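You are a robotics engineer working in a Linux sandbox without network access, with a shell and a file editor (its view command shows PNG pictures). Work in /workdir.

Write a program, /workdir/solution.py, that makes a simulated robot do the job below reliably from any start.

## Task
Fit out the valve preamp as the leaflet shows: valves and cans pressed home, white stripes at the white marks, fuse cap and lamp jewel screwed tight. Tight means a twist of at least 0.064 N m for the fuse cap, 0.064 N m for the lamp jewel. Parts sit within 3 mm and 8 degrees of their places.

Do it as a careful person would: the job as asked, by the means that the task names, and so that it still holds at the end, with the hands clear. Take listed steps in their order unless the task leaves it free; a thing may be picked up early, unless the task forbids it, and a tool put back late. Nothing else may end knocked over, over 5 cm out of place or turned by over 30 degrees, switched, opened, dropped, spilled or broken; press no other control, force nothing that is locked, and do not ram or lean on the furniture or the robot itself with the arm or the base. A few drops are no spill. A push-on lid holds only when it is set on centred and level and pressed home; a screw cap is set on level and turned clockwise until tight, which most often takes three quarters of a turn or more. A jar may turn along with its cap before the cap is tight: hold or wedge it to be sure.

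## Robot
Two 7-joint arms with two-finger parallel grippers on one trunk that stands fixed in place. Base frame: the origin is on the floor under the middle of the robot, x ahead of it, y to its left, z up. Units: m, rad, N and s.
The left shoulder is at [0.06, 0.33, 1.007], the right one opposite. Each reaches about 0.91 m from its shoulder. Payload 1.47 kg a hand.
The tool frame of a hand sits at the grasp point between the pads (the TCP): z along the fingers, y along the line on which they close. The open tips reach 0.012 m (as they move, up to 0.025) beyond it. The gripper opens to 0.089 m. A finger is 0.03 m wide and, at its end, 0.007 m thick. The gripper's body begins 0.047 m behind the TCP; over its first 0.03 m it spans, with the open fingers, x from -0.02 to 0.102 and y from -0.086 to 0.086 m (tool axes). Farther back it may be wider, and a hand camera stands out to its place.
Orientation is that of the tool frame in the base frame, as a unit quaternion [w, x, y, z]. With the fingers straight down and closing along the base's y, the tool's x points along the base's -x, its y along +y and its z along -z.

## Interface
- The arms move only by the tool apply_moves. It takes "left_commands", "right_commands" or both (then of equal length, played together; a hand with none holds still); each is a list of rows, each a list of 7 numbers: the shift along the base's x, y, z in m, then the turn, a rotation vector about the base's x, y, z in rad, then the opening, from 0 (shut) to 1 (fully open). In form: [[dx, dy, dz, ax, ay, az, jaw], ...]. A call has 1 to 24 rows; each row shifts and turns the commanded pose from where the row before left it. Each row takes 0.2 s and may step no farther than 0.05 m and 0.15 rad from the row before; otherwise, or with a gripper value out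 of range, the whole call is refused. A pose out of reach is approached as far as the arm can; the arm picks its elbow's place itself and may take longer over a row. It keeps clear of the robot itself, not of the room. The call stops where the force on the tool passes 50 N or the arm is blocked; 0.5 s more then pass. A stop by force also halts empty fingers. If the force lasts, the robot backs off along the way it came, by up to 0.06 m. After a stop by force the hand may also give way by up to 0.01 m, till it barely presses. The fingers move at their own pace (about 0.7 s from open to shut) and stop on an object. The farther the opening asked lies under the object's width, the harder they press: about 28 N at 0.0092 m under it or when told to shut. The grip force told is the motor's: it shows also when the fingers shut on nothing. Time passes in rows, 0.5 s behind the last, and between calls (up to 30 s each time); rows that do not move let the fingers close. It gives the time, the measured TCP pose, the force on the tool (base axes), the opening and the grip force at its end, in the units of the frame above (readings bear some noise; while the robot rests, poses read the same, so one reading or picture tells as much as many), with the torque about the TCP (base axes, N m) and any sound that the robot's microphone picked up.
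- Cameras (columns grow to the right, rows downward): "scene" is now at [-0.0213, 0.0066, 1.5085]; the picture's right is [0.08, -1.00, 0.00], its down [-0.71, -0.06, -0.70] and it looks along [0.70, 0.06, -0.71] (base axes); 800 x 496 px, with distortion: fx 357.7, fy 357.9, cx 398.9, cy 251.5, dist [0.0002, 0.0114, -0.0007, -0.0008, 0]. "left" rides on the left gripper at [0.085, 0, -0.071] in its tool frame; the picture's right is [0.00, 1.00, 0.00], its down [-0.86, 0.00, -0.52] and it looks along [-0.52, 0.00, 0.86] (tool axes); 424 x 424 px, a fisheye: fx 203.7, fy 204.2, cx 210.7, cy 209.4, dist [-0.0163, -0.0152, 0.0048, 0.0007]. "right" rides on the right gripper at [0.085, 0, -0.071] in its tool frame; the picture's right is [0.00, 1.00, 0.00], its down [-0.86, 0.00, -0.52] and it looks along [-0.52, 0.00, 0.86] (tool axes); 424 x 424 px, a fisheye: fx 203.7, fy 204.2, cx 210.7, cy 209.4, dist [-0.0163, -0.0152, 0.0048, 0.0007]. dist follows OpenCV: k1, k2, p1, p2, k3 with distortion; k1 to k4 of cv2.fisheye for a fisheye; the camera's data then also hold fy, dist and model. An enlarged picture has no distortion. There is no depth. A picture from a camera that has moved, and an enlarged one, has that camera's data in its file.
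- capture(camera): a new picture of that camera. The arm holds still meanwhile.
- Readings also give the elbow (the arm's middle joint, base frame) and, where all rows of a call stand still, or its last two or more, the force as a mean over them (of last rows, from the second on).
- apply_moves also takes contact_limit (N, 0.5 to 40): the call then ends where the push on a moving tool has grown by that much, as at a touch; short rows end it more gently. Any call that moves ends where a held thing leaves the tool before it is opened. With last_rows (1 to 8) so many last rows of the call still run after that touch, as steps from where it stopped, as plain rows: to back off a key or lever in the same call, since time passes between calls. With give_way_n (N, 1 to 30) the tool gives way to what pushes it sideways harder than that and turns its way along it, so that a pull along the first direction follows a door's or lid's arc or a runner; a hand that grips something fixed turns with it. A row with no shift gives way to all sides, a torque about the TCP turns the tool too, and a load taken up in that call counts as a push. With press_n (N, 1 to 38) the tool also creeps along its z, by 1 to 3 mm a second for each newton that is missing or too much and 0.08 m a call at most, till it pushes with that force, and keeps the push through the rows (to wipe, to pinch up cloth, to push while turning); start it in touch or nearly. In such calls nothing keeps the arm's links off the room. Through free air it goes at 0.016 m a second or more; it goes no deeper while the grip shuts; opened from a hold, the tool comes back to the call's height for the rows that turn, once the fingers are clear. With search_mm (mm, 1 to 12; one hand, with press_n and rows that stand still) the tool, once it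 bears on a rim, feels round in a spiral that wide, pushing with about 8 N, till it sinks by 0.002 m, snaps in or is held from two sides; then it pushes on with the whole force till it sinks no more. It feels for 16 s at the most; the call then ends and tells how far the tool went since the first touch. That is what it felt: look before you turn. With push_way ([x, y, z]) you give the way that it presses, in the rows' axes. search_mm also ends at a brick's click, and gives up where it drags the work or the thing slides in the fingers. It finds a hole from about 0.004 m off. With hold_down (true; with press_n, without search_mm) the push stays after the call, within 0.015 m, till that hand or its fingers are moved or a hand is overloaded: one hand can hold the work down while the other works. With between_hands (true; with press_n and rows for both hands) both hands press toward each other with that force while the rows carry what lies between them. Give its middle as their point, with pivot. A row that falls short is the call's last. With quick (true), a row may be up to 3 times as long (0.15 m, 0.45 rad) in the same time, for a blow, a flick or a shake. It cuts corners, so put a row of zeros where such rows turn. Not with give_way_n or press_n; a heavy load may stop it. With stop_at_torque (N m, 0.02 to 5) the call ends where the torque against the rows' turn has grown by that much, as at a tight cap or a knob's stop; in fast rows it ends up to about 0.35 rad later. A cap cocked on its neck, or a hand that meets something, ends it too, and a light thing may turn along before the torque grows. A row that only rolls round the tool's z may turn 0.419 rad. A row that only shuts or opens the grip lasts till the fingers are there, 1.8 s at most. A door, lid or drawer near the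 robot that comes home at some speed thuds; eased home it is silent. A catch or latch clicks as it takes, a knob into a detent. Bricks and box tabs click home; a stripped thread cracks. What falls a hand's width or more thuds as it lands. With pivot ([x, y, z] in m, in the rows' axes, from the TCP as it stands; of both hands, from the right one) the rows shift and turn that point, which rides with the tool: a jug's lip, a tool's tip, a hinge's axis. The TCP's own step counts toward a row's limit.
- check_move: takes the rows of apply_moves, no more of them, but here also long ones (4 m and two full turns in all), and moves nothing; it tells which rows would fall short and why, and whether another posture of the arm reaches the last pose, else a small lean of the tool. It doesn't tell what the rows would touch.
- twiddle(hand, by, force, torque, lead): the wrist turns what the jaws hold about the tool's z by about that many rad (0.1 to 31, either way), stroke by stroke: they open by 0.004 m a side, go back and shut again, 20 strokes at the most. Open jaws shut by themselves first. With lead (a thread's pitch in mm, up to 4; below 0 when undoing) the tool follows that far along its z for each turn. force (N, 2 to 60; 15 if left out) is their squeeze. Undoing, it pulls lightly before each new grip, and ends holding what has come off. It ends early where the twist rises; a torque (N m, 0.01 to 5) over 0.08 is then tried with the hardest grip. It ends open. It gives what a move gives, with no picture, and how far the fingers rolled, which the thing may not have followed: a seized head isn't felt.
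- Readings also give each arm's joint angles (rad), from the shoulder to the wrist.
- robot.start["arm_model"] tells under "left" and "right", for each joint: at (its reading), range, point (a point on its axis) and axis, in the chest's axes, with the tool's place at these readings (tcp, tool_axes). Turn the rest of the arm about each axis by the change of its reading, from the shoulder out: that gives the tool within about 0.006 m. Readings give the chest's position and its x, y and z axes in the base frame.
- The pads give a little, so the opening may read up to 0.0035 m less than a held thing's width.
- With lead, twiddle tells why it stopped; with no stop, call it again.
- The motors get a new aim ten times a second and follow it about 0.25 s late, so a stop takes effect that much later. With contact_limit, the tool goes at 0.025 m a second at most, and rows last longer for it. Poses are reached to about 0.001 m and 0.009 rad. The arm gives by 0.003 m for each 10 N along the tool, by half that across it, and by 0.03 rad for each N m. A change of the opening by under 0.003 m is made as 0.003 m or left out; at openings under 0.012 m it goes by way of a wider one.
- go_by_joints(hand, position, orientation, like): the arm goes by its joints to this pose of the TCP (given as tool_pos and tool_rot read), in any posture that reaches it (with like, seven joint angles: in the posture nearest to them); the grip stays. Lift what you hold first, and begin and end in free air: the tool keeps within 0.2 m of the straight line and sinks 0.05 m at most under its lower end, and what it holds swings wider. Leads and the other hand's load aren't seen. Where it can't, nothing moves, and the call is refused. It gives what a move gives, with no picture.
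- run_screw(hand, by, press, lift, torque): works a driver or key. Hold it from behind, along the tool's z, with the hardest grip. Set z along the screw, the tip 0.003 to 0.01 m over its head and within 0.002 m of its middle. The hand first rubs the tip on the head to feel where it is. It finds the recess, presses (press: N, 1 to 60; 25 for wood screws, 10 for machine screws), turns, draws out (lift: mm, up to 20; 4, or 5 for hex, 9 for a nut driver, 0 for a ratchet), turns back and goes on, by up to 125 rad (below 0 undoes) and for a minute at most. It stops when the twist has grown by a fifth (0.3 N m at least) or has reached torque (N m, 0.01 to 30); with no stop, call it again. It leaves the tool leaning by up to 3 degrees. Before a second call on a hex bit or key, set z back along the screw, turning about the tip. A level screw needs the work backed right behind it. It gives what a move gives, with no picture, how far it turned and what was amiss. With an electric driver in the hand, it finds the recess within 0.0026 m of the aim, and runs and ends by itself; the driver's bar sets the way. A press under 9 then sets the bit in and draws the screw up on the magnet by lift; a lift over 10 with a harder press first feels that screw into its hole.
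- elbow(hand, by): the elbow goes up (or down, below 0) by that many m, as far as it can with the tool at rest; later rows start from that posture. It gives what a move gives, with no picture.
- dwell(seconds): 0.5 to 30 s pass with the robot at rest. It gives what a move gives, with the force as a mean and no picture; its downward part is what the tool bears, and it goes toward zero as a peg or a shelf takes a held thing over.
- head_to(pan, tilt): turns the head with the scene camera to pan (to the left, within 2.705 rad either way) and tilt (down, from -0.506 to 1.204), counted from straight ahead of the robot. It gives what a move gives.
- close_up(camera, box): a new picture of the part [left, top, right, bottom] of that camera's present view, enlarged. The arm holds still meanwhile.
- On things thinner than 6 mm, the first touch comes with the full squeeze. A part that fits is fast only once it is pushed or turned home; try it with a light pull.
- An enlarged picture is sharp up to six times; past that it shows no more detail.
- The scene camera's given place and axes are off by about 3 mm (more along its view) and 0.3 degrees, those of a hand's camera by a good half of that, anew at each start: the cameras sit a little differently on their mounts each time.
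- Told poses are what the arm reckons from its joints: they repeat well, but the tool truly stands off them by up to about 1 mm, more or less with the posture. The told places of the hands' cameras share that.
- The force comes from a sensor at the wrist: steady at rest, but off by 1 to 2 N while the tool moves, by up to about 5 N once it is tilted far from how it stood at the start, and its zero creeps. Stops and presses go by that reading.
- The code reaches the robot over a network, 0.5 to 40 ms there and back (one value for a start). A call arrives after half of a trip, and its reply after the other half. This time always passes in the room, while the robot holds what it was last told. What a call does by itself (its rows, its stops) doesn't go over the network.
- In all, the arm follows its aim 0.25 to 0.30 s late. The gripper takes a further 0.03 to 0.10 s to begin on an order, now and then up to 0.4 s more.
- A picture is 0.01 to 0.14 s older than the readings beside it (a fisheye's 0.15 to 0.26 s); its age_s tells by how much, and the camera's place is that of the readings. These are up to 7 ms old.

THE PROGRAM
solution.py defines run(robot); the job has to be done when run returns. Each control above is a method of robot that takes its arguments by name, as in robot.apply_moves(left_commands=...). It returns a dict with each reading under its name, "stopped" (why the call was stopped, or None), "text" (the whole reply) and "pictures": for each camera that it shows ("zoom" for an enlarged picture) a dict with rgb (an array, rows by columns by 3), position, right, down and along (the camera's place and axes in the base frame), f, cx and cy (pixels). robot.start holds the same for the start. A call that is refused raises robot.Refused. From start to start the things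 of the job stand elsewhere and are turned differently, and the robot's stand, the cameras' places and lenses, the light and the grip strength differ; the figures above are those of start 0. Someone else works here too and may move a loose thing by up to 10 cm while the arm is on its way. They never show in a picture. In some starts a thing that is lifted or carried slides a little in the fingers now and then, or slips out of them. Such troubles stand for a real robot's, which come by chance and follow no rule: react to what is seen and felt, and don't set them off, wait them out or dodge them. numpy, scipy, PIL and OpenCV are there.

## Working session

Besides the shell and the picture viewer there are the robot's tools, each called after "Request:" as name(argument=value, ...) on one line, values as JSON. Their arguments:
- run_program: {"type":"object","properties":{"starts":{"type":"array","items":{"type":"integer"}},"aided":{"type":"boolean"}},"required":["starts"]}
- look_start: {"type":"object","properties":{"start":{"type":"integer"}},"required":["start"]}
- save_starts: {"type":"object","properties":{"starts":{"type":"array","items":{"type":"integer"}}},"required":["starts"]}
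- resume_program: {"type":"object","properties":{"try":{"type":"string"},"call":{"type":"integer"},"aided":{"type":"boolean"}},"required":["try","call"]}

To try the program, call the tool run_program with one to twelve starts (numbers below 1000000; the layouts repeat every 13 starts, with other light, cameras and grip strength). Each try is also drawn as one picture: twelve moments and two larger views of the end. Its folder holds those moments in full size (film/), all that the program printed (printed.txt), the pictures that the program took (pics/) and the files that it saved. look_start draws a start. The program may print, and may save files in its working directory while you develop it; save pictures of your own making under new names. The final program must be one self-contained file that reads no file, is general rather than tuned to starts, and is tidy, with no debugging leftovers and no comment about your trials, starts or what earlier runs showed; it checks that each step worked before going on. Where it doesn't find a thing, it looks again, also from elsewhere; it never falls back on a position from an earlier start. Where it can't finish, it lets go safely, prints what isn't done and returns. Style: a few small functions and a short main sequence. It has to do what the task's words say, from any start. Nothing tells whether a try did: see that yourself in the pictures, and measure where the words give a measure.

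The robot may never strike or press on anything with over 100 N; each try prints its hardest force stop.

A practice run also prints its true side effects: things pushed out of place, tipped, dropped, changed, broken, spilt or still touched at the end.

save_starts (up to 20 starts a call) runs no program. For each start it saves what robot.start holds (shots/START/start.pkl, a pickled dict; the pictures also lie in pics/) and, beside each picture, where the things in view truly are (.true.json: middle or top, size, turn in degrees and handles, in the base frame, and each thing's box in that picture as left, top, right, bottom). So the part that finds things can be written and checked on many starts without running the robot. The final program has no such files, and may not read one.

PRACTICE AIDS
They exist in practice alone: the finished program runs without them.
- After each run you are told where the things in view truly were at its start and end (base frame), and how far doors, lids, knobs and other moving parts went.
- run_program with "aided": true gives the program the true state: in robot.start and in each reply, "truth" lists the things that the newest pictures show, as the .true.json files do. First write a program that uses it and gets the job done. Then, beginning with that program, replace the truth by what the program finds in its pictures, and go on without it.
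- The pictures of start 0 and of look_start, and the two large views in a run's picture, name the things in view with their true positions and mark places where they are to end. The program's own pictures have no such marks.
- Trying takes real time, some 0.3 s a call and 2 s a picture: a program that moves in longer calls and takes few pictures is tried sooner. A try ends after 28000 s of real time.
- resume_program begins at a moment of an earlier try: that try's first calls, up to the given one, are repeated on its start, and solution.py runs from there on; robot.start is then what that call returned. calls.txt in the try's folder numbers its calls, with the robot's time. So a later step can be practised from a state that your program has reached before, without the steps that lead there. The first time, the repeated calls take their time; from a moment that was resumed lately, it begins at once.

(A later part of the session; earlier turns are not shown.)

Request:
run_program(starts=[208,230,17,215,200,27], aided=true)

```text
start 208: the program ran to its end; ended at 22 s after 11 calls; force stops 0; side effects: none; picture: runs/049_start208/film.png
truly, at the start (base frame, m): valve preamp middle [0.772, 0.011, 0.797], turned -93.0 degrees; output valve middle [0.744, 0.297, 0.799], turned -62.0 degrees; rectifier valve middle [0.712, 0.233, 0.789], turned -167.0 degrees; small valve middle [0.653, 0.263, 0.782], turned -117.0 degrees; small valve middle [0.685, 0.327, 0.782], turned -117.0 degrees; small valve middle [0.632, 0.354, 0.782], turned -117.0 degrees; shield can middle [0.641, -0.139, 0.772], turned -56.0 degrees; shield can middle [0.754, -0.201, 0.772], turned -79.0 degrees; shield can middle [0.636, 0.002, 0.772], turned -104.0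 degrees; fuse cap middle [0.644, -0.083, 0.753], turned -116.0 degrees; lamp jewel middle [0.591, -0.06, 0.752], turned -52.0 degrees; door lever middle [0.339, 0.522, 1.021], turned to -0.0 degrees (shut 0.0, open 40.0); tall block middle [0.57, -0.282, 0.78], turned -94.0 degrees; tall block middle [0.643, -0.282, 0.78], turned -87.0 degrees; short block middle [0.563, -0.356, 0.755], turned -86.0 degrees; valve holder middle [0.673, 0.293, 0.75], turned -117.0 degrees
truly, at the end (base frame, m): valve preamp middle [0.772, 0.011, 0.797], turned -93.0 degrees; fuse middle [0.599, 0.29, 0.761], turned -117.0 degrees; output valve middle [0.744, 0.297, 0.799], turned -62.0 degrees; rectifier valve middle [0.712, 0.233, 0.789], turned -167.0 degrees; small valve middle [0.653, 0.263, 0.782], turned -117.0 degrees; small valve middle [0.685, 0.327, 0.782], turned -117.0 degrees; small valve middle [0.632, 0.354, 0.782], turned -117.0 degrees; shield can middle [0.641, -0.139, 0.772], turned -56.0 degrees; shield can middle [0.754, -0.201, 0.772], turned -79.0 degrees; shield can middle [0.636, 0.002, 0.772], turned -104.0 degrees; fuse cap middle [0.644, -0.083, 0.753], turned -116.0 degrees; lamp jewel middle [0.591, -0.06, 0.752], turned -52.0 degrees; door lever middle [0.339, 0.522, 1.021], turned to -0.0 degrees (shut 0.0, open 40.0); door middle [0.05, 0.522, 0.999], turned to 0.0 degrees (shut 0.0, open 100.0); tall block middle [0.57, -0.282, 0.78], turned -94.0 degrees; short block middle [0.563, -0.356, 0.755], turned -86.0 degrees
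truly, parts that move: door lever turns from 0 (shut) to 40 (open) degrees: -0 at the start, -0 to -0 on the way, -0 at the end; door turns from 0 (shut) to 100 (open) degrees: 0 at the start, 0 to 0 on the way, 0 at the end
Not done: rectifier, output valve, valve V3, valve V2, valve V1, red can, yellow can, blue can, fuse, lamp jewel, fuse cap

start 230: the program ran to its end; ended at 22 s after 13 calls; force stops 0; side effects: none; picture: runs/049_start230/film.png
truly, at the start (base frame, m): valve preamp middle [0.805, -0.004, 0.797], turned -86.0 degrees; output valve middle [0.736, 0.326, 0.799], turned -59.0 degrees; rectifier valve middle [0.708, 0.26, 0.789], turned -164.0 degrees; small valve middle [0.647, 0.287, 0.782], turned -114.0 degrees; small valve middle [0.676, 0.353, 0.782], turned -114.0 degrees; small valve middle [0.621, 0.377, 0.782], turned -114.0 degrees; shield can middle [0.639, -0.133, 0.772], turned -79.0 degrees; shield can middle [0.654, -0.214, 0.772], turned -78.0 degrees; shield can middle [0.635, 0.04, 0.772], turned -106.0 degrees; fuse cap middle [0.56, -0.11, 0.753], turned -69.0 degrees; lamp jewel middle [0.558, -0.175, 0.752], turned -74.0 degrees; door lever middle [0.339, 0.522, 1.021], turned to -0.0 degrees (shut 0.0, open 40.0); valve holder middle [0.665, 0.318, 0.75], turned -114.0 degrees; tall block middle [0.57, -0.282, 0.78], turned -94.0 degrees; tall block middle [0.643, -0.282, 0.78], turned -87.0 degrees; short block middle [0.563, -0.356, 0.755], turned -86.0 degrees
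truly, at the end (base frame, m): valve preamp middle [0.805, -0.004, 0.797], turned -86.0 degrees; fuse middle [0.592, 0.311, 0.761], turned -114.0 degrees; output valve middle [0.736, 0.326, 0.799], turned -59.0 degrees; rectifier valve middle [0.708, 0.26, 0.789], turned -164.0 degrees; small valve middle [0.647, 0.287, 0.782], turned -114.0 degrees; small valve middle [0.676, 0.353, 0.782], turned -114.0 degrees; small valve middle [0.621, 0.377, 0.782], turned -114.0 degrees; shield can middle [0.639, -0.133, 0.772], turned -79.0 degrees; shield can middle [0.654, -0.214, 0.772], turned -78.0 degrees; shield can middle [0.635, 0.04, 0.772], turned -106.0 degrees; fuse cap middle [0.56, -0.11, 0.753], turned -69.0 degrees; lamp jewel middle [0.558, -0.175, 0.752], turned -74.0 degrees; door lever middle [0.339, 0.522, 1.021], turned to -0.0 degrees (shut 0.0, open 40.0); door middle [0.05, 0.522, 0.999], turned to 0.0 degrees (shut 0.0, open 100.0); tall block middle [0.57, -0.282, 0.78], turned -94.0 degrees; short block middle [0.563, -0.356, 0.755], turned -86.0 degrees
truly, parts that move: door lever turns from 0 (shut) to 40 (open) degrees: -0 at the start, -0 to -0 on the way, -0 at the end; door turns from 0 (shut) to 100 (open) degrees: 0 at the start, 0 to 0 on the way, 0 at the end
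Not done: rectifier, output valve, valve V3, valve V2, valve V1, red can, yellow can, blue can, fuse, lamp jewel, fuse cap

start 17: the program ran to its end; ended at 20 s after 11 calls; force stops 0; side effects: none; picture: runs/049_start17/film.png
truly, at the start (base frame, m): valve preamp middle [0.797, -0.038, 0.797], turned -100.0 degrees; output valve middle [0.708, 0.28, 0.799], turned -65.0 degrees; rectifier valve middle [0.672, 0.218, 0.789], turned -170.0 degrees; small valve middle [0.615, 0.251, 0.782], turned -120.0 degrees; small valve middle [0.651, 0.313, 0.782], turned -120.0 degrees; small valve middle [0.599, 0.344, 0.782], turned -120.0 degrees; shield can middle [0.554, -0.051, 0.772], turned -116.0 degrees; shield can middle [0.629, -0.162, 0.772], turned -70.0 degrees; shield can middle [0.583, 0.024, 0.772], turned -121.0 degrees; fuse cap middle [0.618, -0.075, 0.753], turned -79.0 degrees; lamp jewel middle [0.524, -0.19, 0.752], turned -85.0 degrees; valve holder middle [0.636, 0.28, 0.75], turned -120.0 degrees; tall block middle [0.57, -0.282, 0.78], turned -93.0 degrees; tall block middle [0.643, -0.282, 0.78], turned -87.0 degrees; short block middle [0.563, -0.356, 0.755], turned -86.0 degrees; extra tall block middle [0.727, -0.278, 0.792], turned -94.0 degrees
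truly, at the end (base frame, m): valve preamp middle [0.797, -0.038, 0.797], turned -100.0 degrees; fuse middle [0.563, 0.282, 0.761], turned -120.0 degrees; output valve middle [0.708, 0.28, 0.799], turned -65.0 degrees; rectifier valve middle [0.672, 0.218, 0.789], turned -170.0 degrees; small valve middle [0.615, 0.251, 0.782], turned -120.0 degrees; small valve middle [0.651, 0.313, 0.782], turned -120.0 degrees; small valve middle [0.599, 0.344, 0.782], turned -120.0 degrees; shield can middle [0.554, -0.051, 0.772], turned -116.0 degrees; shield can middle [0.629, -0.162, 0.772], turned -70.0 degrees; shield can middle [0.583, 0.024, 0.772], turned -121.0 degrees; fuse cap middle [0.618, -0.075, 0.753], turned -79.0 degrees; lamp jewel middle [0.524, -0.19, 0.752], turned -85.0 degrees; door lever middle [0.339, 0.522, 1.021], turned to -0.0 degrees (shut 0.0, open 40.0); door middle [0.05, 0.522, 0.999], turned to 0.0 degrees (shut 0.0, open 100.0); tall block middle [0.57, -0.282, 0.78], turned -93.0 degrees; short block middle [0.563, -0.356, 0.755], turned -86.0 degrees
truly, parts that move: door turns from 0 (shut) to 100 (open) degrees: 0 at the start, 0 to 0 on the way, 0 at the end; door lever turns from 0 (shut) to 40 (open) degrees: -0 at the start, -0 to -0 on the way, -0 at the end
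Not done: rectifier, output valve, valve V3, valve V2, valve V1, red can, yellow can, blue can, fuse, lamp jewel, fuse cap

start 215: the program ran to its end; ended at 17 s after 9 calls; force stops 0; side effects: none; picture: runs/049_start215/film.png
truly, at the start (base frame, m): valve preamp middle [0.779, 0.023, 0.797], turned -88.0 degrees; output valve middle [0.708, 0.346, 0.799], turned -28.0 degrees; rectifier valve middle [0.717, 0.275, 0.789], turned -133.0 degrees; small valve middle [0.652, 0.266, 0.782], turned -83.0 degrees; small valve middle [0.642, 0.337, 0.782], turned -83.0 degrees; small valve middle [0.583, 0.329, 0.782], turned -83.0 degrees; shield can middle [0.561, -0.065, 0.772], turned -111.0 degrees; shield can middle [0.527, -0.15, 0.772], turned -90.0 degrees; shield can middle [0.588, -0.007, 0.772], turned -51.0 degrees; fuse cap middle [0.711, -0.172, 0.753], turned -58.0 degrees; lamp jewel middle [0.578, -0.202, 0.752], turned -100.0 degrees; door lever middle [0.339, 0.522, 1.021], turned to -0.0 degrees (shut 0.0, open 40.0); valve holder middle [0.651, 0.302, 0.75], turned -83.0 degrees; tall block middle [0.57, -0.282, 0.78], turned -94.0 degrees
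truly, at the end (base frame, m): valve preamp middle [0.779, 0.023, 0.797], turned -88.0 degrees; fuse middle [0.592, 0.258, 0.761], turned -83.0 degrees; output valve middle [0.708, 0.346, 0.799], turned -28.0 degrees; rectifier valve middle [0.717, 0.275, 0.789], turned -133.0 degrees; small valve middle [0.652, 0.266, 0.782], turned -83.0 degrees; small valve middle [0.642, 0.337, 0.782], turned -83.0 degrees; small valve middle [0.583, 0.329, 0.782], turned -83.0 degrees; shield can middle [0.561, -0.065, 0.772], turned -111.0 degrees; shield can middle [0.527, -0.15, 0.772], turned -90.0 degrees; shield can middle [0.588, -0.007, 0.772], turned -51.0 degrees; fuse cap middle [0.711, -0.172, 0.753], turned -58.0 degrees; lamp jewel middle [0.578, -0.202, 0.752], turned -100.0 degrees; door lever middle [0.339, 0.522, 1.021], turned to -0.0 degrees (shut 0.0, open 40.0); door middle [0.05, 0.522, 0.999], turned to 0.0 degrees (shut 0.0, open 100.0); tall block middle [0.57, -0.282, 0.78], turned -94.0 degrees; short block middle [0.563, -0.356, 0.755], turned -86.0 degrees
truly, parts that move: door lever turns from 0 (shut) to 40 (open) degrees: -0 at the start, -0 to -0 on the way, -0 at the end; door turns from 0 (shut) to 100 (open) degrees: 0 at the start, 0 to 0 on the way, 0 at the end
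Not done: rectifier, output valve, valve V3, valve V2, valve V1, red can, yellow can, blue can, fuse, lamp jewel, fuse cap

start 200: the program ran to its end; ended at 19 s after 11 calls; force stops 0; side effects: none; picture: runs/049_start200/film.png
truly, at the start (base frame, m): valve preamp middle [0.78, -0.035, 0.797], turned -90.0 degrees; output valve middle [0.674, 0.341, 0.799], turned -14.0 degrees; rectifier valve middle [0.699, 0.274, 0.789], turned -119.0 degrees; small valve middle [0.638, 0.251, 0.782], turned -69.0 degrees; small valve middle [0.612, 0.318, 0.782], turned -69.0 degrees; small valve middle [0.556, 0.296, 0.782], turned -69.0 degrees; shield can middle [0.613, -0.169, 0.772], turned -98.0 degrees; shield can middle [0.649, -0.225, 0.772], turned -105.0 degrees; shield can middle [0.583, -0.045, 0.772], turned -125.0 degrees; fuse cap middle [0.542, -0.146, 0.753], turned -112.0 degrees; lamp jewel middle [0.599, -0.234, 0.752], turned -121.0 degrees; door lever middle [0.339, 0.522, 1.021], turned to -0.0 degrees (shut 0.0, open 40.0); tall block middle [0.57, -0.282, 0.78], turned -94.0 degrees; valve holder middle [0.629, 0.286, 0.75], turned -69.0 degrees; tall block middle [0.643, -0.282, 0.78], turned -87.0 degrees; short block middle [0.563, -0.356, 0.755], turned -86.0 degrees
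truly, at the end (base frame, m): valve preamp middle [0.78, -0.035, 0.797], turned -90.0 degrees; fuse middle [0.582, 0.229, 0.761], turned -69.0 degrees; output valve middle [0.674, 0.341, 0.799], turned -14.0 degrees; rectifier valve middle [0.699, 0.274, 0.789], turned -119.0 degrees; small valve middle [0.638, 0.251, 0.782], turned -69.0 degrees; small valve middle [0.612, 0.318, 0.782], turned -69.0 degrees; small valve middle [0.556, 0.296, 0.782], turned -69.0 degrees; shield can middle [0.613, -0.169, 0.772], turned -98.0 degrees; shield can middle [0.649, -0.225, 0.772], turned -105.0 degrees; shield can middle [0.583, -0.045, 0.772], turned -125.0 degrees; fuse cap middle [0.542, -0.146, 0.753], turned -112.0 degrees; lamp jewel middle [0.599, -0.234, 0.752], turned -121.0 degrees; door lever middle [0.339, 0.522, 1.021], turned to -0.0 degrees (shut 0.0, open 40.0); door middle [0.05, 0.522, 0.999], turned to 0.0 degrees (shut 0.0, open 100.0); tall block middle [0.57, -0.282, 0.78], turned -94.0 degrees; short block middle [0.563, -0.356, 0.755], turned -86.0 degrees
truly, parts that move: door lever turns from 0 (shut) to 40 (open) degrees: -0 at the start, -0 to -0 on the way, -0 at the end; door turns from 0 (shut) to 100 (open) degrees: 0 at the start, 0 to 0 on the way, 0 at the end
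Not done: rectifier, output valve, valve V3, valve V2, valve V1, red can, yellow can, blue can, fuse, lamp jewel, fuse cap

start 27: the program ran to its end; ended at 16 s after 9 calls; force stops 0; side effects: none; picture: runs/049_start27/film.png
truly, at the start (base frame, m): valve preamp middle [0.811, 0.031, 0.797], turned -91.0 degrees; output valve middle [0.727, 0.343, 0.799], turned -51.0 degrees; rectifier valve middle [0.707, 0.274, 0.789], turned -156.0 degrees; small valve middle [0.644, 0.293, 0.782], turned -106.0 degrees; small valve middle [0.664, 0.362, 0.782], turned -106.0 degrees; small valve middle [0.607, 0.379, 0.782], turned -106.0 degrees; shield can middle [0.693, -0.159, 0.772], turned -103.0 degrees; shield can middle [0.623, -0.219, 0.772], turned -111.0 degrees; shield can middle [0.648, -0.093, 0.772], turned -101.0 degrees; fuse cap middle [0.693, -0.229, 0.753], turned -115.0 degrees; lamp jewel middle [0.551, -0.168, 0.752], turned -108.0 degrees; door lever middle [0.339, 0.522, 1.021], turned to -0.0 degrees (shut 0.0, open 40.0); short block middle [0.567, -0.572, 0.755], turned -92.0 degrees; short block middle [0.569, -0.5, 0.755], turned -88.0 degrees; short block middle [0.566, -0.644, 0.755], turned -94.0 degrees; tall block middle [0.567, -0.718, 0.78], turned -92.0 degrees
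truly, at the end (base frame, m): valve preamp middle [0.811, 0.031, 0.797], turned -91.0 degrees; fuse middle [0.586, 0.31, 0.761], turned -106.0 degrees; output valve middle [0.727, 0.343, 0.799], turned -51.0 degrees; rectifier valve middle [0.707, 0.274, 0.789], turned -156.0 degrees; small valve middle [0.644, 0.293, 0.782], turned -106.0 degrees; small valve middle [0.664, 0.362, 0.782], turned -106.0 degrees; small valve middle [0.607, 0.379, 0.782], turned -106.0 degrees; shield can middle [0.693, -0.159, 0.772], turned -103.0 degrees; shield can middle [0.623, -0.219, 0.772], turned -111.0 degrees; shield can middle [0.648, -0.093, 0.772], turned -101.0 degrees; fuse cap middle [0.693, -0.229, 0.753], turned -115.0 degrees; lamp jewel middle [0.551, -0.168, 0.752], turned -108.0 degrees; door lever middle [0.339, 0.522, 1.021], turned to -0.0 degrees (shut 0.0, open 40.0); door middle [0.05, 0.522, 0.999], turned to 0.0 degrees (shut 0.0, open 100.0); tall block middle [0.57, -0.282, 0.78], turned -93.0 degrees; short block middle [0.563, -0.356, 0.755], turned -86.0 degrees
truly, parts that move: door lever turns from 0 (shut) to 40 (open) degrees: -0 at the start, -0 to -0 on the way, -0 at the end; door turns from 0 (shut) to 100 (open) degrees: 0 at the start, 0 to 0 on the way, 0 at the end
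Not done: rectifier, output valve, valve V3, valve V2, valve V1, red can, yellow can, blue can, fuse, lamp jewel, fuse cap
```

```bash
cd /workdir && ls && ls runs | tail -12 && grep -h -E "swing|STOP|UNLIKE|GLIDE" runs/049*/log.txt | head -40; cat dev/mk.sh
```

```text
dev
pics
runs
shots
solution.py
src
start0
tmp
043_start123
043_start124
043_start125
043_start126
043_start127
048_start117
049_start17
049_start200
049_start208
049_start215
049_start230
049_start27
   4.6   swing [-2.054 -0.119  2.014  1.777  0.113  1.318  0.267] maxy 0.406 [0.36 0.3  1.13]
   9.4   swing [ 0.089 -0.565  0.009  2.087  0.003  1.621  0.099] maxy 0.402 [0.5279 0.1431 1.0578]
  13.7   swing [ 0.361 -0.148  0.023  2.039 -0.023  0.949  0.173] maxy 0.386 [ 0.696  -0.0135  0.986 ]
  16.1   swing [ 0.532  0.48  -0.044  1.597 -0.005  0.454  0.047] maxy 0.386 [0.5282 0.1437 1.058 ]
  18.5   swing [ 0.34  -0.152  0.047  2.042 -0.021  0.944  0.175] maxy 0.403 [0.36 0.3  1.13]
   4.8   swing [-0.614 -0.119  0.597  1.876  0.068  1.365  0.066] maxy 0.406 [0.36 0.3  1.13]
   8.4   swing [ 0.093 -0.567  0.005  2.091  0.     1.62   0.101] maxy 0.403 [0.521  0.1443 1.0578]
  13.0   swing [ 0.346 -0.171  0.047  2.059 -0.023  0.953  0.182] maxy 0.387 [ 0.6823 -0.0115  0.986 ]
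  15.4   swing [ 0.55   0.435 -0.052  1.667 -0.007  0.431  0.052] maxy 0.388 [0.5209 0.1444 1.0578]
  17.2   swing [ 0.363 -0.18   0.024  2.075 -0.012  0.935  0.164] maxy 0.404 [0.36 0.3  1.13]
   2.7   swing [ 1.536  0.735 -1.965  1.881  0.665  1.59   0.34 ] maxy 0.407 [0.5592 0.2853 1.0692]
   4.5   swing [ 0.878  0.356 -0.986  1.431  0.248  1.663  0.339] maxy 0.371 [0.62 0.25 1.08]
   8.6   swing [ 0.143  0.33   0.     1.292 -0.003  1.525  0.141] maxy 0.401 [0.36 0.3  1.13]
  12.7   swing [ 0.117 -0.567 -0.014  2.087 -0.003  1.62   0.105] maxy 0.404 [0.682  0.0317 0.986 ]
  19.0   swing [ 0.468  0.368 -0.023  1.766 -0.026  0.394  0.054] maxy 0.402 [0.36 0.3  1.13]
   4.9   swing [-0.791 -0.26   0.695  1.84   0.168  1.503  0.326] maxy 0.406 [0.36 0.3  1.13]
   8.8   swing [ 0.091 -0.569  0.005  2.091  0.005  1.618  0.093] maxy 0.402 [0.6787 0.0441 0.986 ]
  14.5   swing [ 0.461  0.344 -0.028  1.796 -0.023  0.396  0.052] maxy 0.402 [0.36 0.3  1.13]
   2.1   swing [ 1.55   0.648 -1.881  1.923  0.62   1.47   0.279] maxy 0.406 [0.5653 0.2851 1.0558]
   4.0   swing [ 0.862  0.326 -0.939  1.491  0.223  1.581  0.286] maxy 0.372 [0.62 0.25 1.08]
   8.0   swing [ 0.147  0.328 -0.007  1.293  0.003  1.522  0.141] maxy 0.401 [0.36 0.3  1.13]
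  11.4   swing [ 0.094 -0.565  0.003  2.087  0.002  1.62   0.099] maxy 0.402 [0.5332 0.1579 1.0578]
  16.2   swing [ 0.3   -0.15   0.054  2.04  -0.014  0.948  0.161] maxy 0.385 [0.7061 0.0157 0.986 ]
  18.7   swing [ 0.494  0.466 -0.045  1.616 -0.005  0.452  0.047] maxy 0.386 [0.533  0.1578 1.0578]
  20.4   swing [ 0.319 -0.161  0.035  2.054 -0.014  0.934  0.161] maxy 0.402 [0.36 0.3  1.13]
   4.5   swing [-0.476 -0.368  0.398  1.976  0.141  1.513  0.257] maxy 0.406 [0.36 0.3  1.13]
   7.5   swing [ 0.096 -0.569  0.002  2.089  0.     1.618  0.096] maxy 0.401 [0.7093 0.0592 0.986 ]
  13.8   swing [ 0.424  0.415 -0.031  1.696 -0.009  0.419  0.035] maxy 0.401 [0.36 0.3  1.13]
#!/bin/bash
cd /workdir; cat src/a_base.py src/b_see.py src/b_find.py src/c_plan.py src/d_job.py > tmp/final.py; cat tmp/final.py dev/debug.py $@ > solution.py; python3 -c "import solution"; date
```

```bash
cd /workdir && wc -l tmp/final.py && sed -n 1,420p tmp/final.py
```

```text
1161 tmp/final.py
"""Fits out the valve preamp: valves, shield cans, fuse, lamp jewel and fuse cap.

For each part, in the leaflet's order: survey the table, plan a grip that clears its neighbours, measure the part and
its seat with the hand's camera, and press or screw it home by feel. Units are m, rad and N unless noted.
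"""
from dataclasses import dataclass
from functools import partial

import cv2
import numpy as np
from scipy import ndimage
from scipy.optimize import least_squares, minimize
from scipy.spatial.transform import Rotation

UP = np.array([0.0, 0.0, 1.0])
TABLE, HOLDER_TOP, DECK = 0.740, 0.760, 0.796
WALL_Y = 0.50
FULL_OPENING = 0.0889
PLAY = 0.012  # by how much the open pads are wider than the part
PAD_MIDDLE, PAD_CORNER = (0.0, 0.0, 0.003), (-0.013, 0.0, 0.023)  # in the tool's axes
FIRM = (np.zeros(3), Rotation.identity())  # no slide in the fingers


class Trouble(Exception):
    """A step did not work."""


# ---------------------------------------------------------------- the kit

@dataclass(frozen=True)
class Kind:
    """A kind of round part. Circles are (radius, height) in mm; heights count from the foot of the part."""
    profile: tuple      # its shape, from the foot up
    rings: tuple        # the circles that show on its top
    marks: tuple        # the circles of its seat, over the deck
    pad: tuple          # the point of the tool that takes the part's axis ...
    hold: float         # ... this far over the foot,
    width: float        # where it is this wide
    rim: float          # the height of the foot where it meets its seat
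    home: float         # and where it is home
    sure: float = 0.23  # the match with a picture from which it counts as seen


OCTAL_SOCKET = ((17.9, 14), (16.2, 15), (4, 15))
SMALL_SOCKET = ((12.4, 8), (10.7, 9), (1.5, 9))
FUSE_HOLDER = ((11, 10.5), (6.6, 20), (4.5, 20))
LAMP_HOLDER = ((10.1, 3, 6), (6.2, 7))
SMALL_ARCS = ((10.6, 9), (9.3, 18.5), (10.6, 43))  # circles on a small valve, of which only the near side shows
SOCKET_ARCS = ((17.9, -1), (17.9, 13), (16.5, 14.5))  # and those at the foot of an octal valve in its socket
RECTIFIER = Kind(((16.5, 14), (16, 33), (15, 74.5), (11.3, 82.5), (4, 86.5)), ((11.3, 82.5), (14.9, 75.5)),
                 OCTAL_SOCKET, PAD_MIDDLE, hold=0.058, width=0.030, rim=0.811, home=0.797)
OUTPUT = Kind(((16.5, 14), (16.5, 33), (22.1, 61.5), (20.2, 73), (14.6, 95), (11.3, 102.5), (4, 106.5)),
              ((11.3, 102.5), (14.4, 95.5)),
              OCTAL_SOCKET, PAD_MIDDLE, hold=0.067, width=0.0442, rim=0.811, home=0.797)
SMALL = Kind(((10.4, 7.5), (10.7, 46.5), (1.6, 58)), ((1.6, 58),),
             SMALL_SOCKET, PAD_MIDDLE, hold=0.039, width=0.0214, rim=0.805, home=0.798)
CAN = Kind(((15, 0), (15, 62.5), (13.6, 64)), ((13.5, 64), (6.9, 64)),
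           (), PAD_MIDDLE, hold=0.047, width=0.030, rim=0.856, home=0.796, sure=0.3)
FUSE = Kind(((3.1, 15), (3.1, 31.5), (2.6, 32)), ((2.7, 32),),
            FUSE_HOLDER, PAD_CORNER, hold=0.020, width=0.0062, rim=0.816, home=0.796, sure=0.45)
JEWEL = Kind(((10, 0), (10.5, 17.5), (4, 25)), ((10.6, 17.5), (9.1, 18)),
             LAMP_HOLDER, PAD_CORNER, hold=0.0065, width=0.021, rim=0.817, home=0.799, sure=0.42)
CAP = Kind(((10.9, 0), (10.9, 25), (10, 27)), ((10, 27),),
           FUSE_HOLDER, PAD_CORNER, hold=0.0065, width=0.0218, rim=0.828, home=0.806, sure=0.3)


@dataclass(eq=False)
class Part:
    """One part of the kit, and what is known of it."""
    name: str
    kind: Kind
    seat: tuple         # its place on the preamp
    slot: tuple = None  # its hole in the holder, with the height of its foot there
    paint: str = None   # the colour by which a loose part is found
    foot: np.ndarray = None
    fitted: bool = False
    tilt: float = 0.0   # of the tool as it took the part
    slid: tuple = FIRM  # how it has shifted and turned in the fingers since, as the tool would hold it at azimuth 0

    width = property(lambda self: self.kind.width)
    height = property(lambda self: self.kind.profile[-1][1] / 1000)
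    pad = property(lambda self: self.kind.pad + tool_frame(0, self.tilt).inv().apply(self.slid[0]))
    keyed = property(lambda self: self.kind in (RECTIFIER, OUTPUT))
    threaded = property(lambda self: self.kind in (JEWEL, CAP))


def kit():
    """The parts in the leaflet's order."""
    v1, v2, v3, lamp, fuse = ((x, -0.034) for x in (-0.120, -0.063, -0.006, 0.055, 0.115))
    return [
        Part('rectifier', RECTIFIER, (-0.022, 0.041), (0.036, 0.062, 0.746)),
        Part('output valve', OUTPUT, (-0.100, 0.041), (-0.036, 0.062, 0.746)),
        Part('valve V3', SMALL, v3, (0.036, -0.004, 0.753)),
        Part('valve V2', SMALL, v2, (-0.036, -0.064, 0.753)),
        Part('valve V1', SMALL, v1, (-0.036, -0.004, 0.753)),
        Part('red can', CAN, v1, paint='red'),
        Part('yellow can', CAN, v2, paint='yellow'),
        Part('blue can', CAN, v3, paint='blue'),
        Part('fuse', FUSE, fuse, (0.036, -0.064, 0.745)),
        Part('lamp jewel', JEWEL, lamp, paint='red'),
        Part('fuse cap', CAP, fuse, paint='black'),
    ]


# ---------------------------------------------------------------- geometry

def heading(angle):
    return np.array([np.cos(angle), np.sin(angle), 0.0])


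def unit(vector):
    return vector / np.linalg.norm(vector)


def wrap(angle):
    return (angle + np.pi) % (2 * np.pi) - np.pi


def placed(pose, points):
    """Points given in the frame of a thing standing at pose (x, y, yaw), in the base frame."""
    return points @ np.array([heading(pose[2]), heading(pose[2] + np.pi / 2), UP]) + [pose[0], pose[1], 0.0]


def tool_frame(azimuth, tilt):
    """Fingers down, leaning by tilt toward azimuth, with the camera on top."""
    return Rotation.from_euler('ZYX', [azimuth, -tilt, np.pi])


def upright(part, azimuth):
    """The turn of the tool at which the held part stands upright."""
    return Rotation.from_rotvec(azimuth * UP) * part.slid[1].inv() * tool_frame(0, part.tilt)


def tcp_at(part, foot, rot):
    """Where the TCP is when the tool, turned by rot, holds the part with its foot at foot."""
    return foot + part.kind.hold * UP - rot.apply(part.pad)


# ---------------------------------------------------------------- the arms

class Hand:
    """One arm with its gripper and camera."""

    def __init__(self, robot, side):
        self.robot, self.side, self.reply = robot, side, robot.start
        self.sign = 1 if side == 'left' else -1
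        self.model = {k: np.array(v) for k, v in robot.start['arm_model'][side].items()}
        self.chest = np.array(robot.start['chest position'])
        self.shoulder = self.chest + self.model['point'][0]
        self.jaw, self.free = 1.0, np.zeros(3)
        self.parked = self.steady = False
        self.first_rot, self.mount = self.rot, camera_mount(self)

    pos = property(lambda self: np.array(self.reply[self.side + '_tool_pos']))
    rot = property(lambda self: Rotation.from_quat(np.roll(self.reply[self.side + '_tool_rot'], -1)))
    force = property(lambda self: np.array(self.reply[self.side + '_ft_force']))
    twist = property(lambda self: self.reply[self.side + '_moment'][2])
    azimuth = property(lambda self: self.rot.as_euler('ZYX')[0])
    width = property(lambda self: self.reply[self.side + '_width'])
    joints = property(lambda self: np.array(self.reply[self.side + '_joint angles']))

    def rows(self, by=(0, 0, 0), turn=(0, 0, 0), step=0.025, swing=0.14):
        """Equal rows for a shift and a turn, none longer than step and swing."""
        count = int(max(np.linalg.norm(by) / step, np.linalg.norm(turn) / swing)) + 1
        return [[*(np.r_[by, turn] / count).tolist(), self.jaw]] * count

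    def jaw_row(self, opening):
        self.jaw = float(np.clip(opening / FULL_OPENING, 0, 1))
        return self.rows()

    def play(self, rows, **options):
        """Plays rows; tells why they were stopped, if they were."""
        self.parked = self.steady = False
        for i in range(0, len(rows), 24):
            self.reply = self.robot.apply_moves(**{self.side + '_commands': rows[i:i + 24]}, **options)
            if self.reply['stopped']:
                return self.reply['stopped']
        return None

    def shift(self, by, turn=(0, 0, 0), **options):
        return self.play(self.rows(by, turn), **options)

    def go(self, rows, **options):
        """Plays rows that nothing should stop."""
        if self.play(rows, **options):
            raise Trouble(self.reply['stopped'])

    def grip(self, opening):
        self.play(self.jaw_row(opening))

    def rest(self):
        """Lets the arm settle, so that pictures and readings agree."""
        if not self.steady:
            self.reply, self.steady = self.robot.dwell(seconds=0.5), True

    def links(self, joints):
        """The TCP, the tool's axes and the joints' places at these joint angles."""
        m = self.model
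        turn, origin, places = np.eye(3), self.chest, []
        turns = Rotation.from_rotvec(m['axis'] * (joints - m['at'])[:, None]).as_matrix()
        for point, own in zip(m['point'], turns):
            places.append(turn @ point + origin)
            origin, turn = origin + turn @ (point - own @ point), turn @ own
        return turn @ m['tcp'] + origin, turn @ m['tool_axes'].T, np.array(places)

    def posture(self, pos, rot, near=None):
        """Joint angles for a pose: those nearest to near, or else with a straight wrist and the elbow up."""
        def error(joints):
            tcp, axes, places = self.links(joints)
            liking = joints * [0, 0, 0.05, 0, 0.3, 0, 0.02] if near is None else 0.2 * (joints - near)
            outward = np.maximum(0, self.sign * places[3:5, 1] - 0.35) * (20 if self.side == 'left' else 1)
            return np.r_[100 * (tcp - pos), 20 * (axes - rot.as_matrix()).ravel(), liking, outward]

        low, high = self.model['range'].T
        first = [-self.sign * self.bearing(pos), 0.5, 0, 1.7, 0, 0.5, 0] if near is None else near
        return least_squares(error, np.clip(first, low + 0.11, high - 0.11), bounds=(low + 0.1, high - 0.1)).x

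    def bearing(self, pos):
        """The azimuth of pos as seen from the shoulder."""
        return np.arctan2(pos[1] - self.shoulder[1], pos[0] - self.shoulder[0])

    def spare_reach(self, pos, rot):
        """How much farther the arm could stretch than to this pose."""
        along = rot.apply(UP)
        arm = pos - 0.247 * along - self.shoulder
        return 0.649 - np.hypot(np.linalg.norm(np.cross(arm, along)) - 0.076, arm @ along)

    def elbow(self, pos, rot):
        """About where the elbow goes while the wrist is straight."""
        line = unit(pos - self.shoulder)
        return self.shoulder + 0.22 * line + 0.26 * unit(np.cross(line, np.cross(line, rot.apply(UP))))

    def stage(self, pos, rot, like):
        """Halves the way to a pose and posture till the joints keep the tool near the straight line; or None."""
        joints = self.joints
        for _ in range(7):
            between = (joints + like) / 2
            tcp, axes = self.links(between)[:2]
            stray = tcp - (self.links(joints)[0] + self.links(like)[0]) / 2
            leeway = 0.006 + max(0, min(self.pos[2], pos[2]) - 0.97) / 2
            if stray[2] > -leeway and np.linalg.norm(stray) < 4 * leeway:
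                return pos, rot, like
            natural = Rotation.from_matrix(axes)  # leaning toward this turn spares the wrist a flip
            pos, rot = (self.pos + pos) / 2, Rotation.concatenate([self.rot, rot, natural, natural]).mean()
            like = self.posture(pos, rot, between)
        return None

    def travel(self, pos, rot):
        """Goes straight to a pose, by the joints so that the elbow stays off the wall."""
        goal = self.posture(pos, rot)
        for _ in range(14):
            stage = self.stage(pos, rot, goal)
            if stage is None:
                break
            self.swing(*stage)
            if stage[2] is goal:
                return
        self.glide(pos, rot)

    def swing(self, pos, rot, like):
        """Goes to a pose in the posture nearest to like, or by rows if that is refused."""
        self.parked = self.steady = False
        try:
            self.reply = self.robot.go_by_joints(hand=self.side, position=pos.tolist(), like=like.tolist(),
                                                 orientation=np.roll(rot.as_quat(), 1).tolist())
        except self.robot.Refused:
            self.glide(pos, rot)
        if self.reply['stopped']:
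            raise Trouble(self.reply['stopped'])

    def glide(self, pos, rot):
        self.go(self.rows(pos - self.pos, (rot * self.rot.inv()).as_rotvec()))

    def unfold(self):
        """Rolls the hand, clear of the wall, to the middle of its range, which brings its camera to the front.

        An upper arm that leans forward raises its elbow while reaching out; drawing in first would swing the hand wide.
        """
        off_wall = [0, min(WALL_Y - 0.18 - self.pos[1], 0), 0]
        self.go(self.rows(off_wall) + self.rows(turn=-self.sign * self.joints[6] * UP, swing=0.4))
        if self.joints[1] > 0:
            self.travel(np.array([0.62, 0.25 * self.sign, 1.08]), tool_frame(0, 0))

    def park(self):
        """Goes where the arm hides nothing on the table and is in nobody's way."""
        if not self.parked:
            if self.pos[2] < 0.88:
                self.shift((0.89 - self.pos[2]) * UP)
            if self.pos[2] < 0.98 and self.pos[1] < 0.2:  # near the wall, rows would let the elbow drift against it
                self.shift([-0.04, 0, 0.99 - self.pos[2]])
            self.travel(np.array([0.36, 0.30 * self.sign, 1.13]), tool_frame(0, 0))
            self.parked = True


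# ---------------------------------------------------------------- pictures

def project(picture, points):
    """Where points of the room lie in a picture, as columns and rows."""
    rays = np.asarray(points) - picture['position']
    x, y, z = (rays @ np.asarray(picture[axis]) for axis in ('right', 'down', 'along'))
    if picture.get('model') == 'fisheye':
        side = np.hypot(x, y) + 1e-9
        angle = np.arctan2(side, z)
        z = side / (angle * np.polyval([*picture['dist'][::-1], 1], angle ** 2))
    return np.stack([picture['cx'] + picture['f'] * x / z,
                     picture['cy'] + picture.get('fy', picture['f']) * y / z], axis=-1) - 0.5


def sample(picture, image, points):
    """The values of an image that lies over the picture, at a table of points of the room."""
    return cv2.remap(image, project(picture, points).astype(np.float32), None, cv2.INTER_LINEAR)


def edges(picture):
    """Each pixel's edge, as a vector no longer than 1 at twice the angle of its slope."""
    if 'edges' not in picture:
        rgb = picture['rgb'].astype(np.float32)
        light = cv2.GaussianBlur(np.sqrt(100 * rgb / rgb.mean() + 8), (0, 0), 1.0)
        twice = ((cv2.Sobel(light, -1, 1, 0) + 1j * cv2.Sobel(light, -1, 0, 1)) ** 2).sum(-1)
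        size = np.sqrt(abs(twice)) + 1e-6
        twice /= size * (size + 4)
        picture['edges'] = np.dstack([twice.real, twice.imag]).astype(np.float32)
    return picture['edges']


def strokes(corners, count=1):
    """A path through corners as short strokes, each given by its two ends."""
    points = np.linspace(corners[:-1], corners[1:], count + 1)
    return np.stack([points[:-1], points[1:]], axis=2).reshape(-1, 2, 3)


def circle(radius, centre, count=48):
    """Points round a level circle, the first and the last the same."""
    angles = np.linspace(0, 2 * np.pi, count + 1)
    return np.column_stack([np.cos(angles), np.sin(angles), 0 * angles]) * radius + centre


def match(picture, drawing, shifts):
    """How well the picture's edges run along the strokes of a drawing, for each of its shifts."""
    way = np.diff(project(picture, drawing), axis=1)[:, 0] @ [1, 1j]
    twice = -(way / (abs(way) + 1e-9)) ** 2
    seen = sample(picture, edges(picture), drawing.mean(1) + shifts[:, None])
    return (seen[..., 0] * twice.real + seen[..., 1] * twice.imag).mean(1)


def square(reach, step):
    """A level grid of shifts."""
    line = np.arange(-reach, reach + step / 2, step)
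    return np.array([(x, y, 0) for x in line for y in line])


def locate(picture, draw, guess, reach, thirds=(0.0,), doubt=(0, 0, 0)):
    """Fits draw(pose) to the picture, with x and y within reach of the guess and the third value off by thirds.

    Gives the pose and how well it matches, less the doubt in each value times its squared step from the guess.
    """
    def score(by, shifts=np.zeros((1, 3))):
        return match(picture, draw(guess + by), shifts) - (by + shifts) ** 2 @ doubt

    pixel = np.linalg.norm(draw(guess).mean((0, 1)) - picture['position']) / picture['f']
    shifts = square(reach, max(1.5 * pixel, reach / 50))
    scores = np.array([score(third * UP, shifts) for third in thirds])
    third, shift = np.unravel_index(scores.argmax(), scores.shape)
    rough = thirds[third] * UP + shifts[shift]
    steps = np.diag([pixel, pixel, np.ptp(thirds) / len(thirds)])[:min(3, len(thirds) + 1)]
    found = minimize(lambda by: -score(rough + by @ steps)[0], np.zeros(len(steps)), method='Nelder-Mead',
                     options={'initial_simplex': np.eye(len(steps) + 1, len(steps)), 'xatol': 0.03, 'fatol': 1})
    return guess + rough + found.x @ steps, -found.fun


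def outline(picture, points, count=64):
    """The strokes along which the picture shows the rim of a convex thing with these points."""
    pixels = project(picture, points)
    hull = cv2.convexHull(pixels.astype(np.float32), returnPoints=False)[:, 0]
    hull = np.r_[hull, hull[0]]
    along = np.r_[0, np.cumsum(np.linalg.norm(np.diff(pixels[hull], axis=0), axis=1))]
    even = np.linspace(0, along[-1], count + 1)
    return strokes(np.column_stack([np.interp(even, along, values) for values in points[hull].T]))


def reframed(picture, axes, origin=0.0):
    """The picture with its camera given in another frame, whose axes are the rows of axes."""
    return dict(picture, position=axes @ (picture['position'] - origin),
                **{axis: axes @ picture[axis] for axis in ('right', 'down', 'along')})


def close_up(robot, camera, *box):
    return robot.close_up(camera=camera, box=[int(round(edge)) for edge in box])['pictures']['zoom']


def photo(hand, point, size):
    """An enlarged picture from the hand's camera, about size wide at point."""
    hand.rest()
    first, position = hand.robot.start['pictures'][hand.side], hand.pos + hand.rot.apply(hand.mount)
    camera = dict(reframed(first, (hand.rot * hand.first_rot.inv()).as_matrix()), position=position)
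    half = min(first['f'] * np.arctan2(size / 2, np.linalg.norm(point - position)), 150)
    column, row = np.clip(project(camera, point), half, len(first['rgb']) - half)
    picture = close_up(hand.robot, hand.side, column - half, row - half, column + half, row + half)
    return dict(picture, position=position)


# ---------------------------------------------------------------- finding things

CELL = 0.002
GRID = np.array([[(x, y, 0.0) for y in np.arange(-0.50, 0.56, CELL)] for x in np.arange(0.36, 1.12, CELL)])
WORK_AREA = (abs(GRID[..., 0] - 0.71) < 0.24) & (abs(GRID[..., 1] - 0.06) < 0.42)
# Boxes, by two opposite corners, in the frame of the preamp or the holder.
PREAMP = ((-0.150, -0.074, TABLE), (0.150, 0.0855, DECK))
KNOBS = ((0.040, -0.090, TABLE), (0.135, -0.074, 0.789))
TRANSFORMER = ((0.048, 0.003, DECK), (0.137, 0.077, 0.862))
LEAFLET = ((-0.250, 0.130, TABLE), (0.250, 0.250, 1.02))
HOLDER = ((-0.060, -0.088, TABLE), (0.060, 0.088, HOLDER_TOP))
PAINTS = {'green': (158, 22, 0.18), 'wood': (29, 11, 0.33), 'red': (0, 14, 0.55), 'yellow': (48, 12, 0.58),
          'blue': (218, 17, 0.55), 'any': (0, 181, 0.24)}  # hue, its spread, least saturation


def corners(box):
    """The corners of a box: round its bottom, and then round its top."""
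    (left, front, bottom), (right, back, top) = box
    round_it = (left, front), (right, front), (right, back), (left, back)
```

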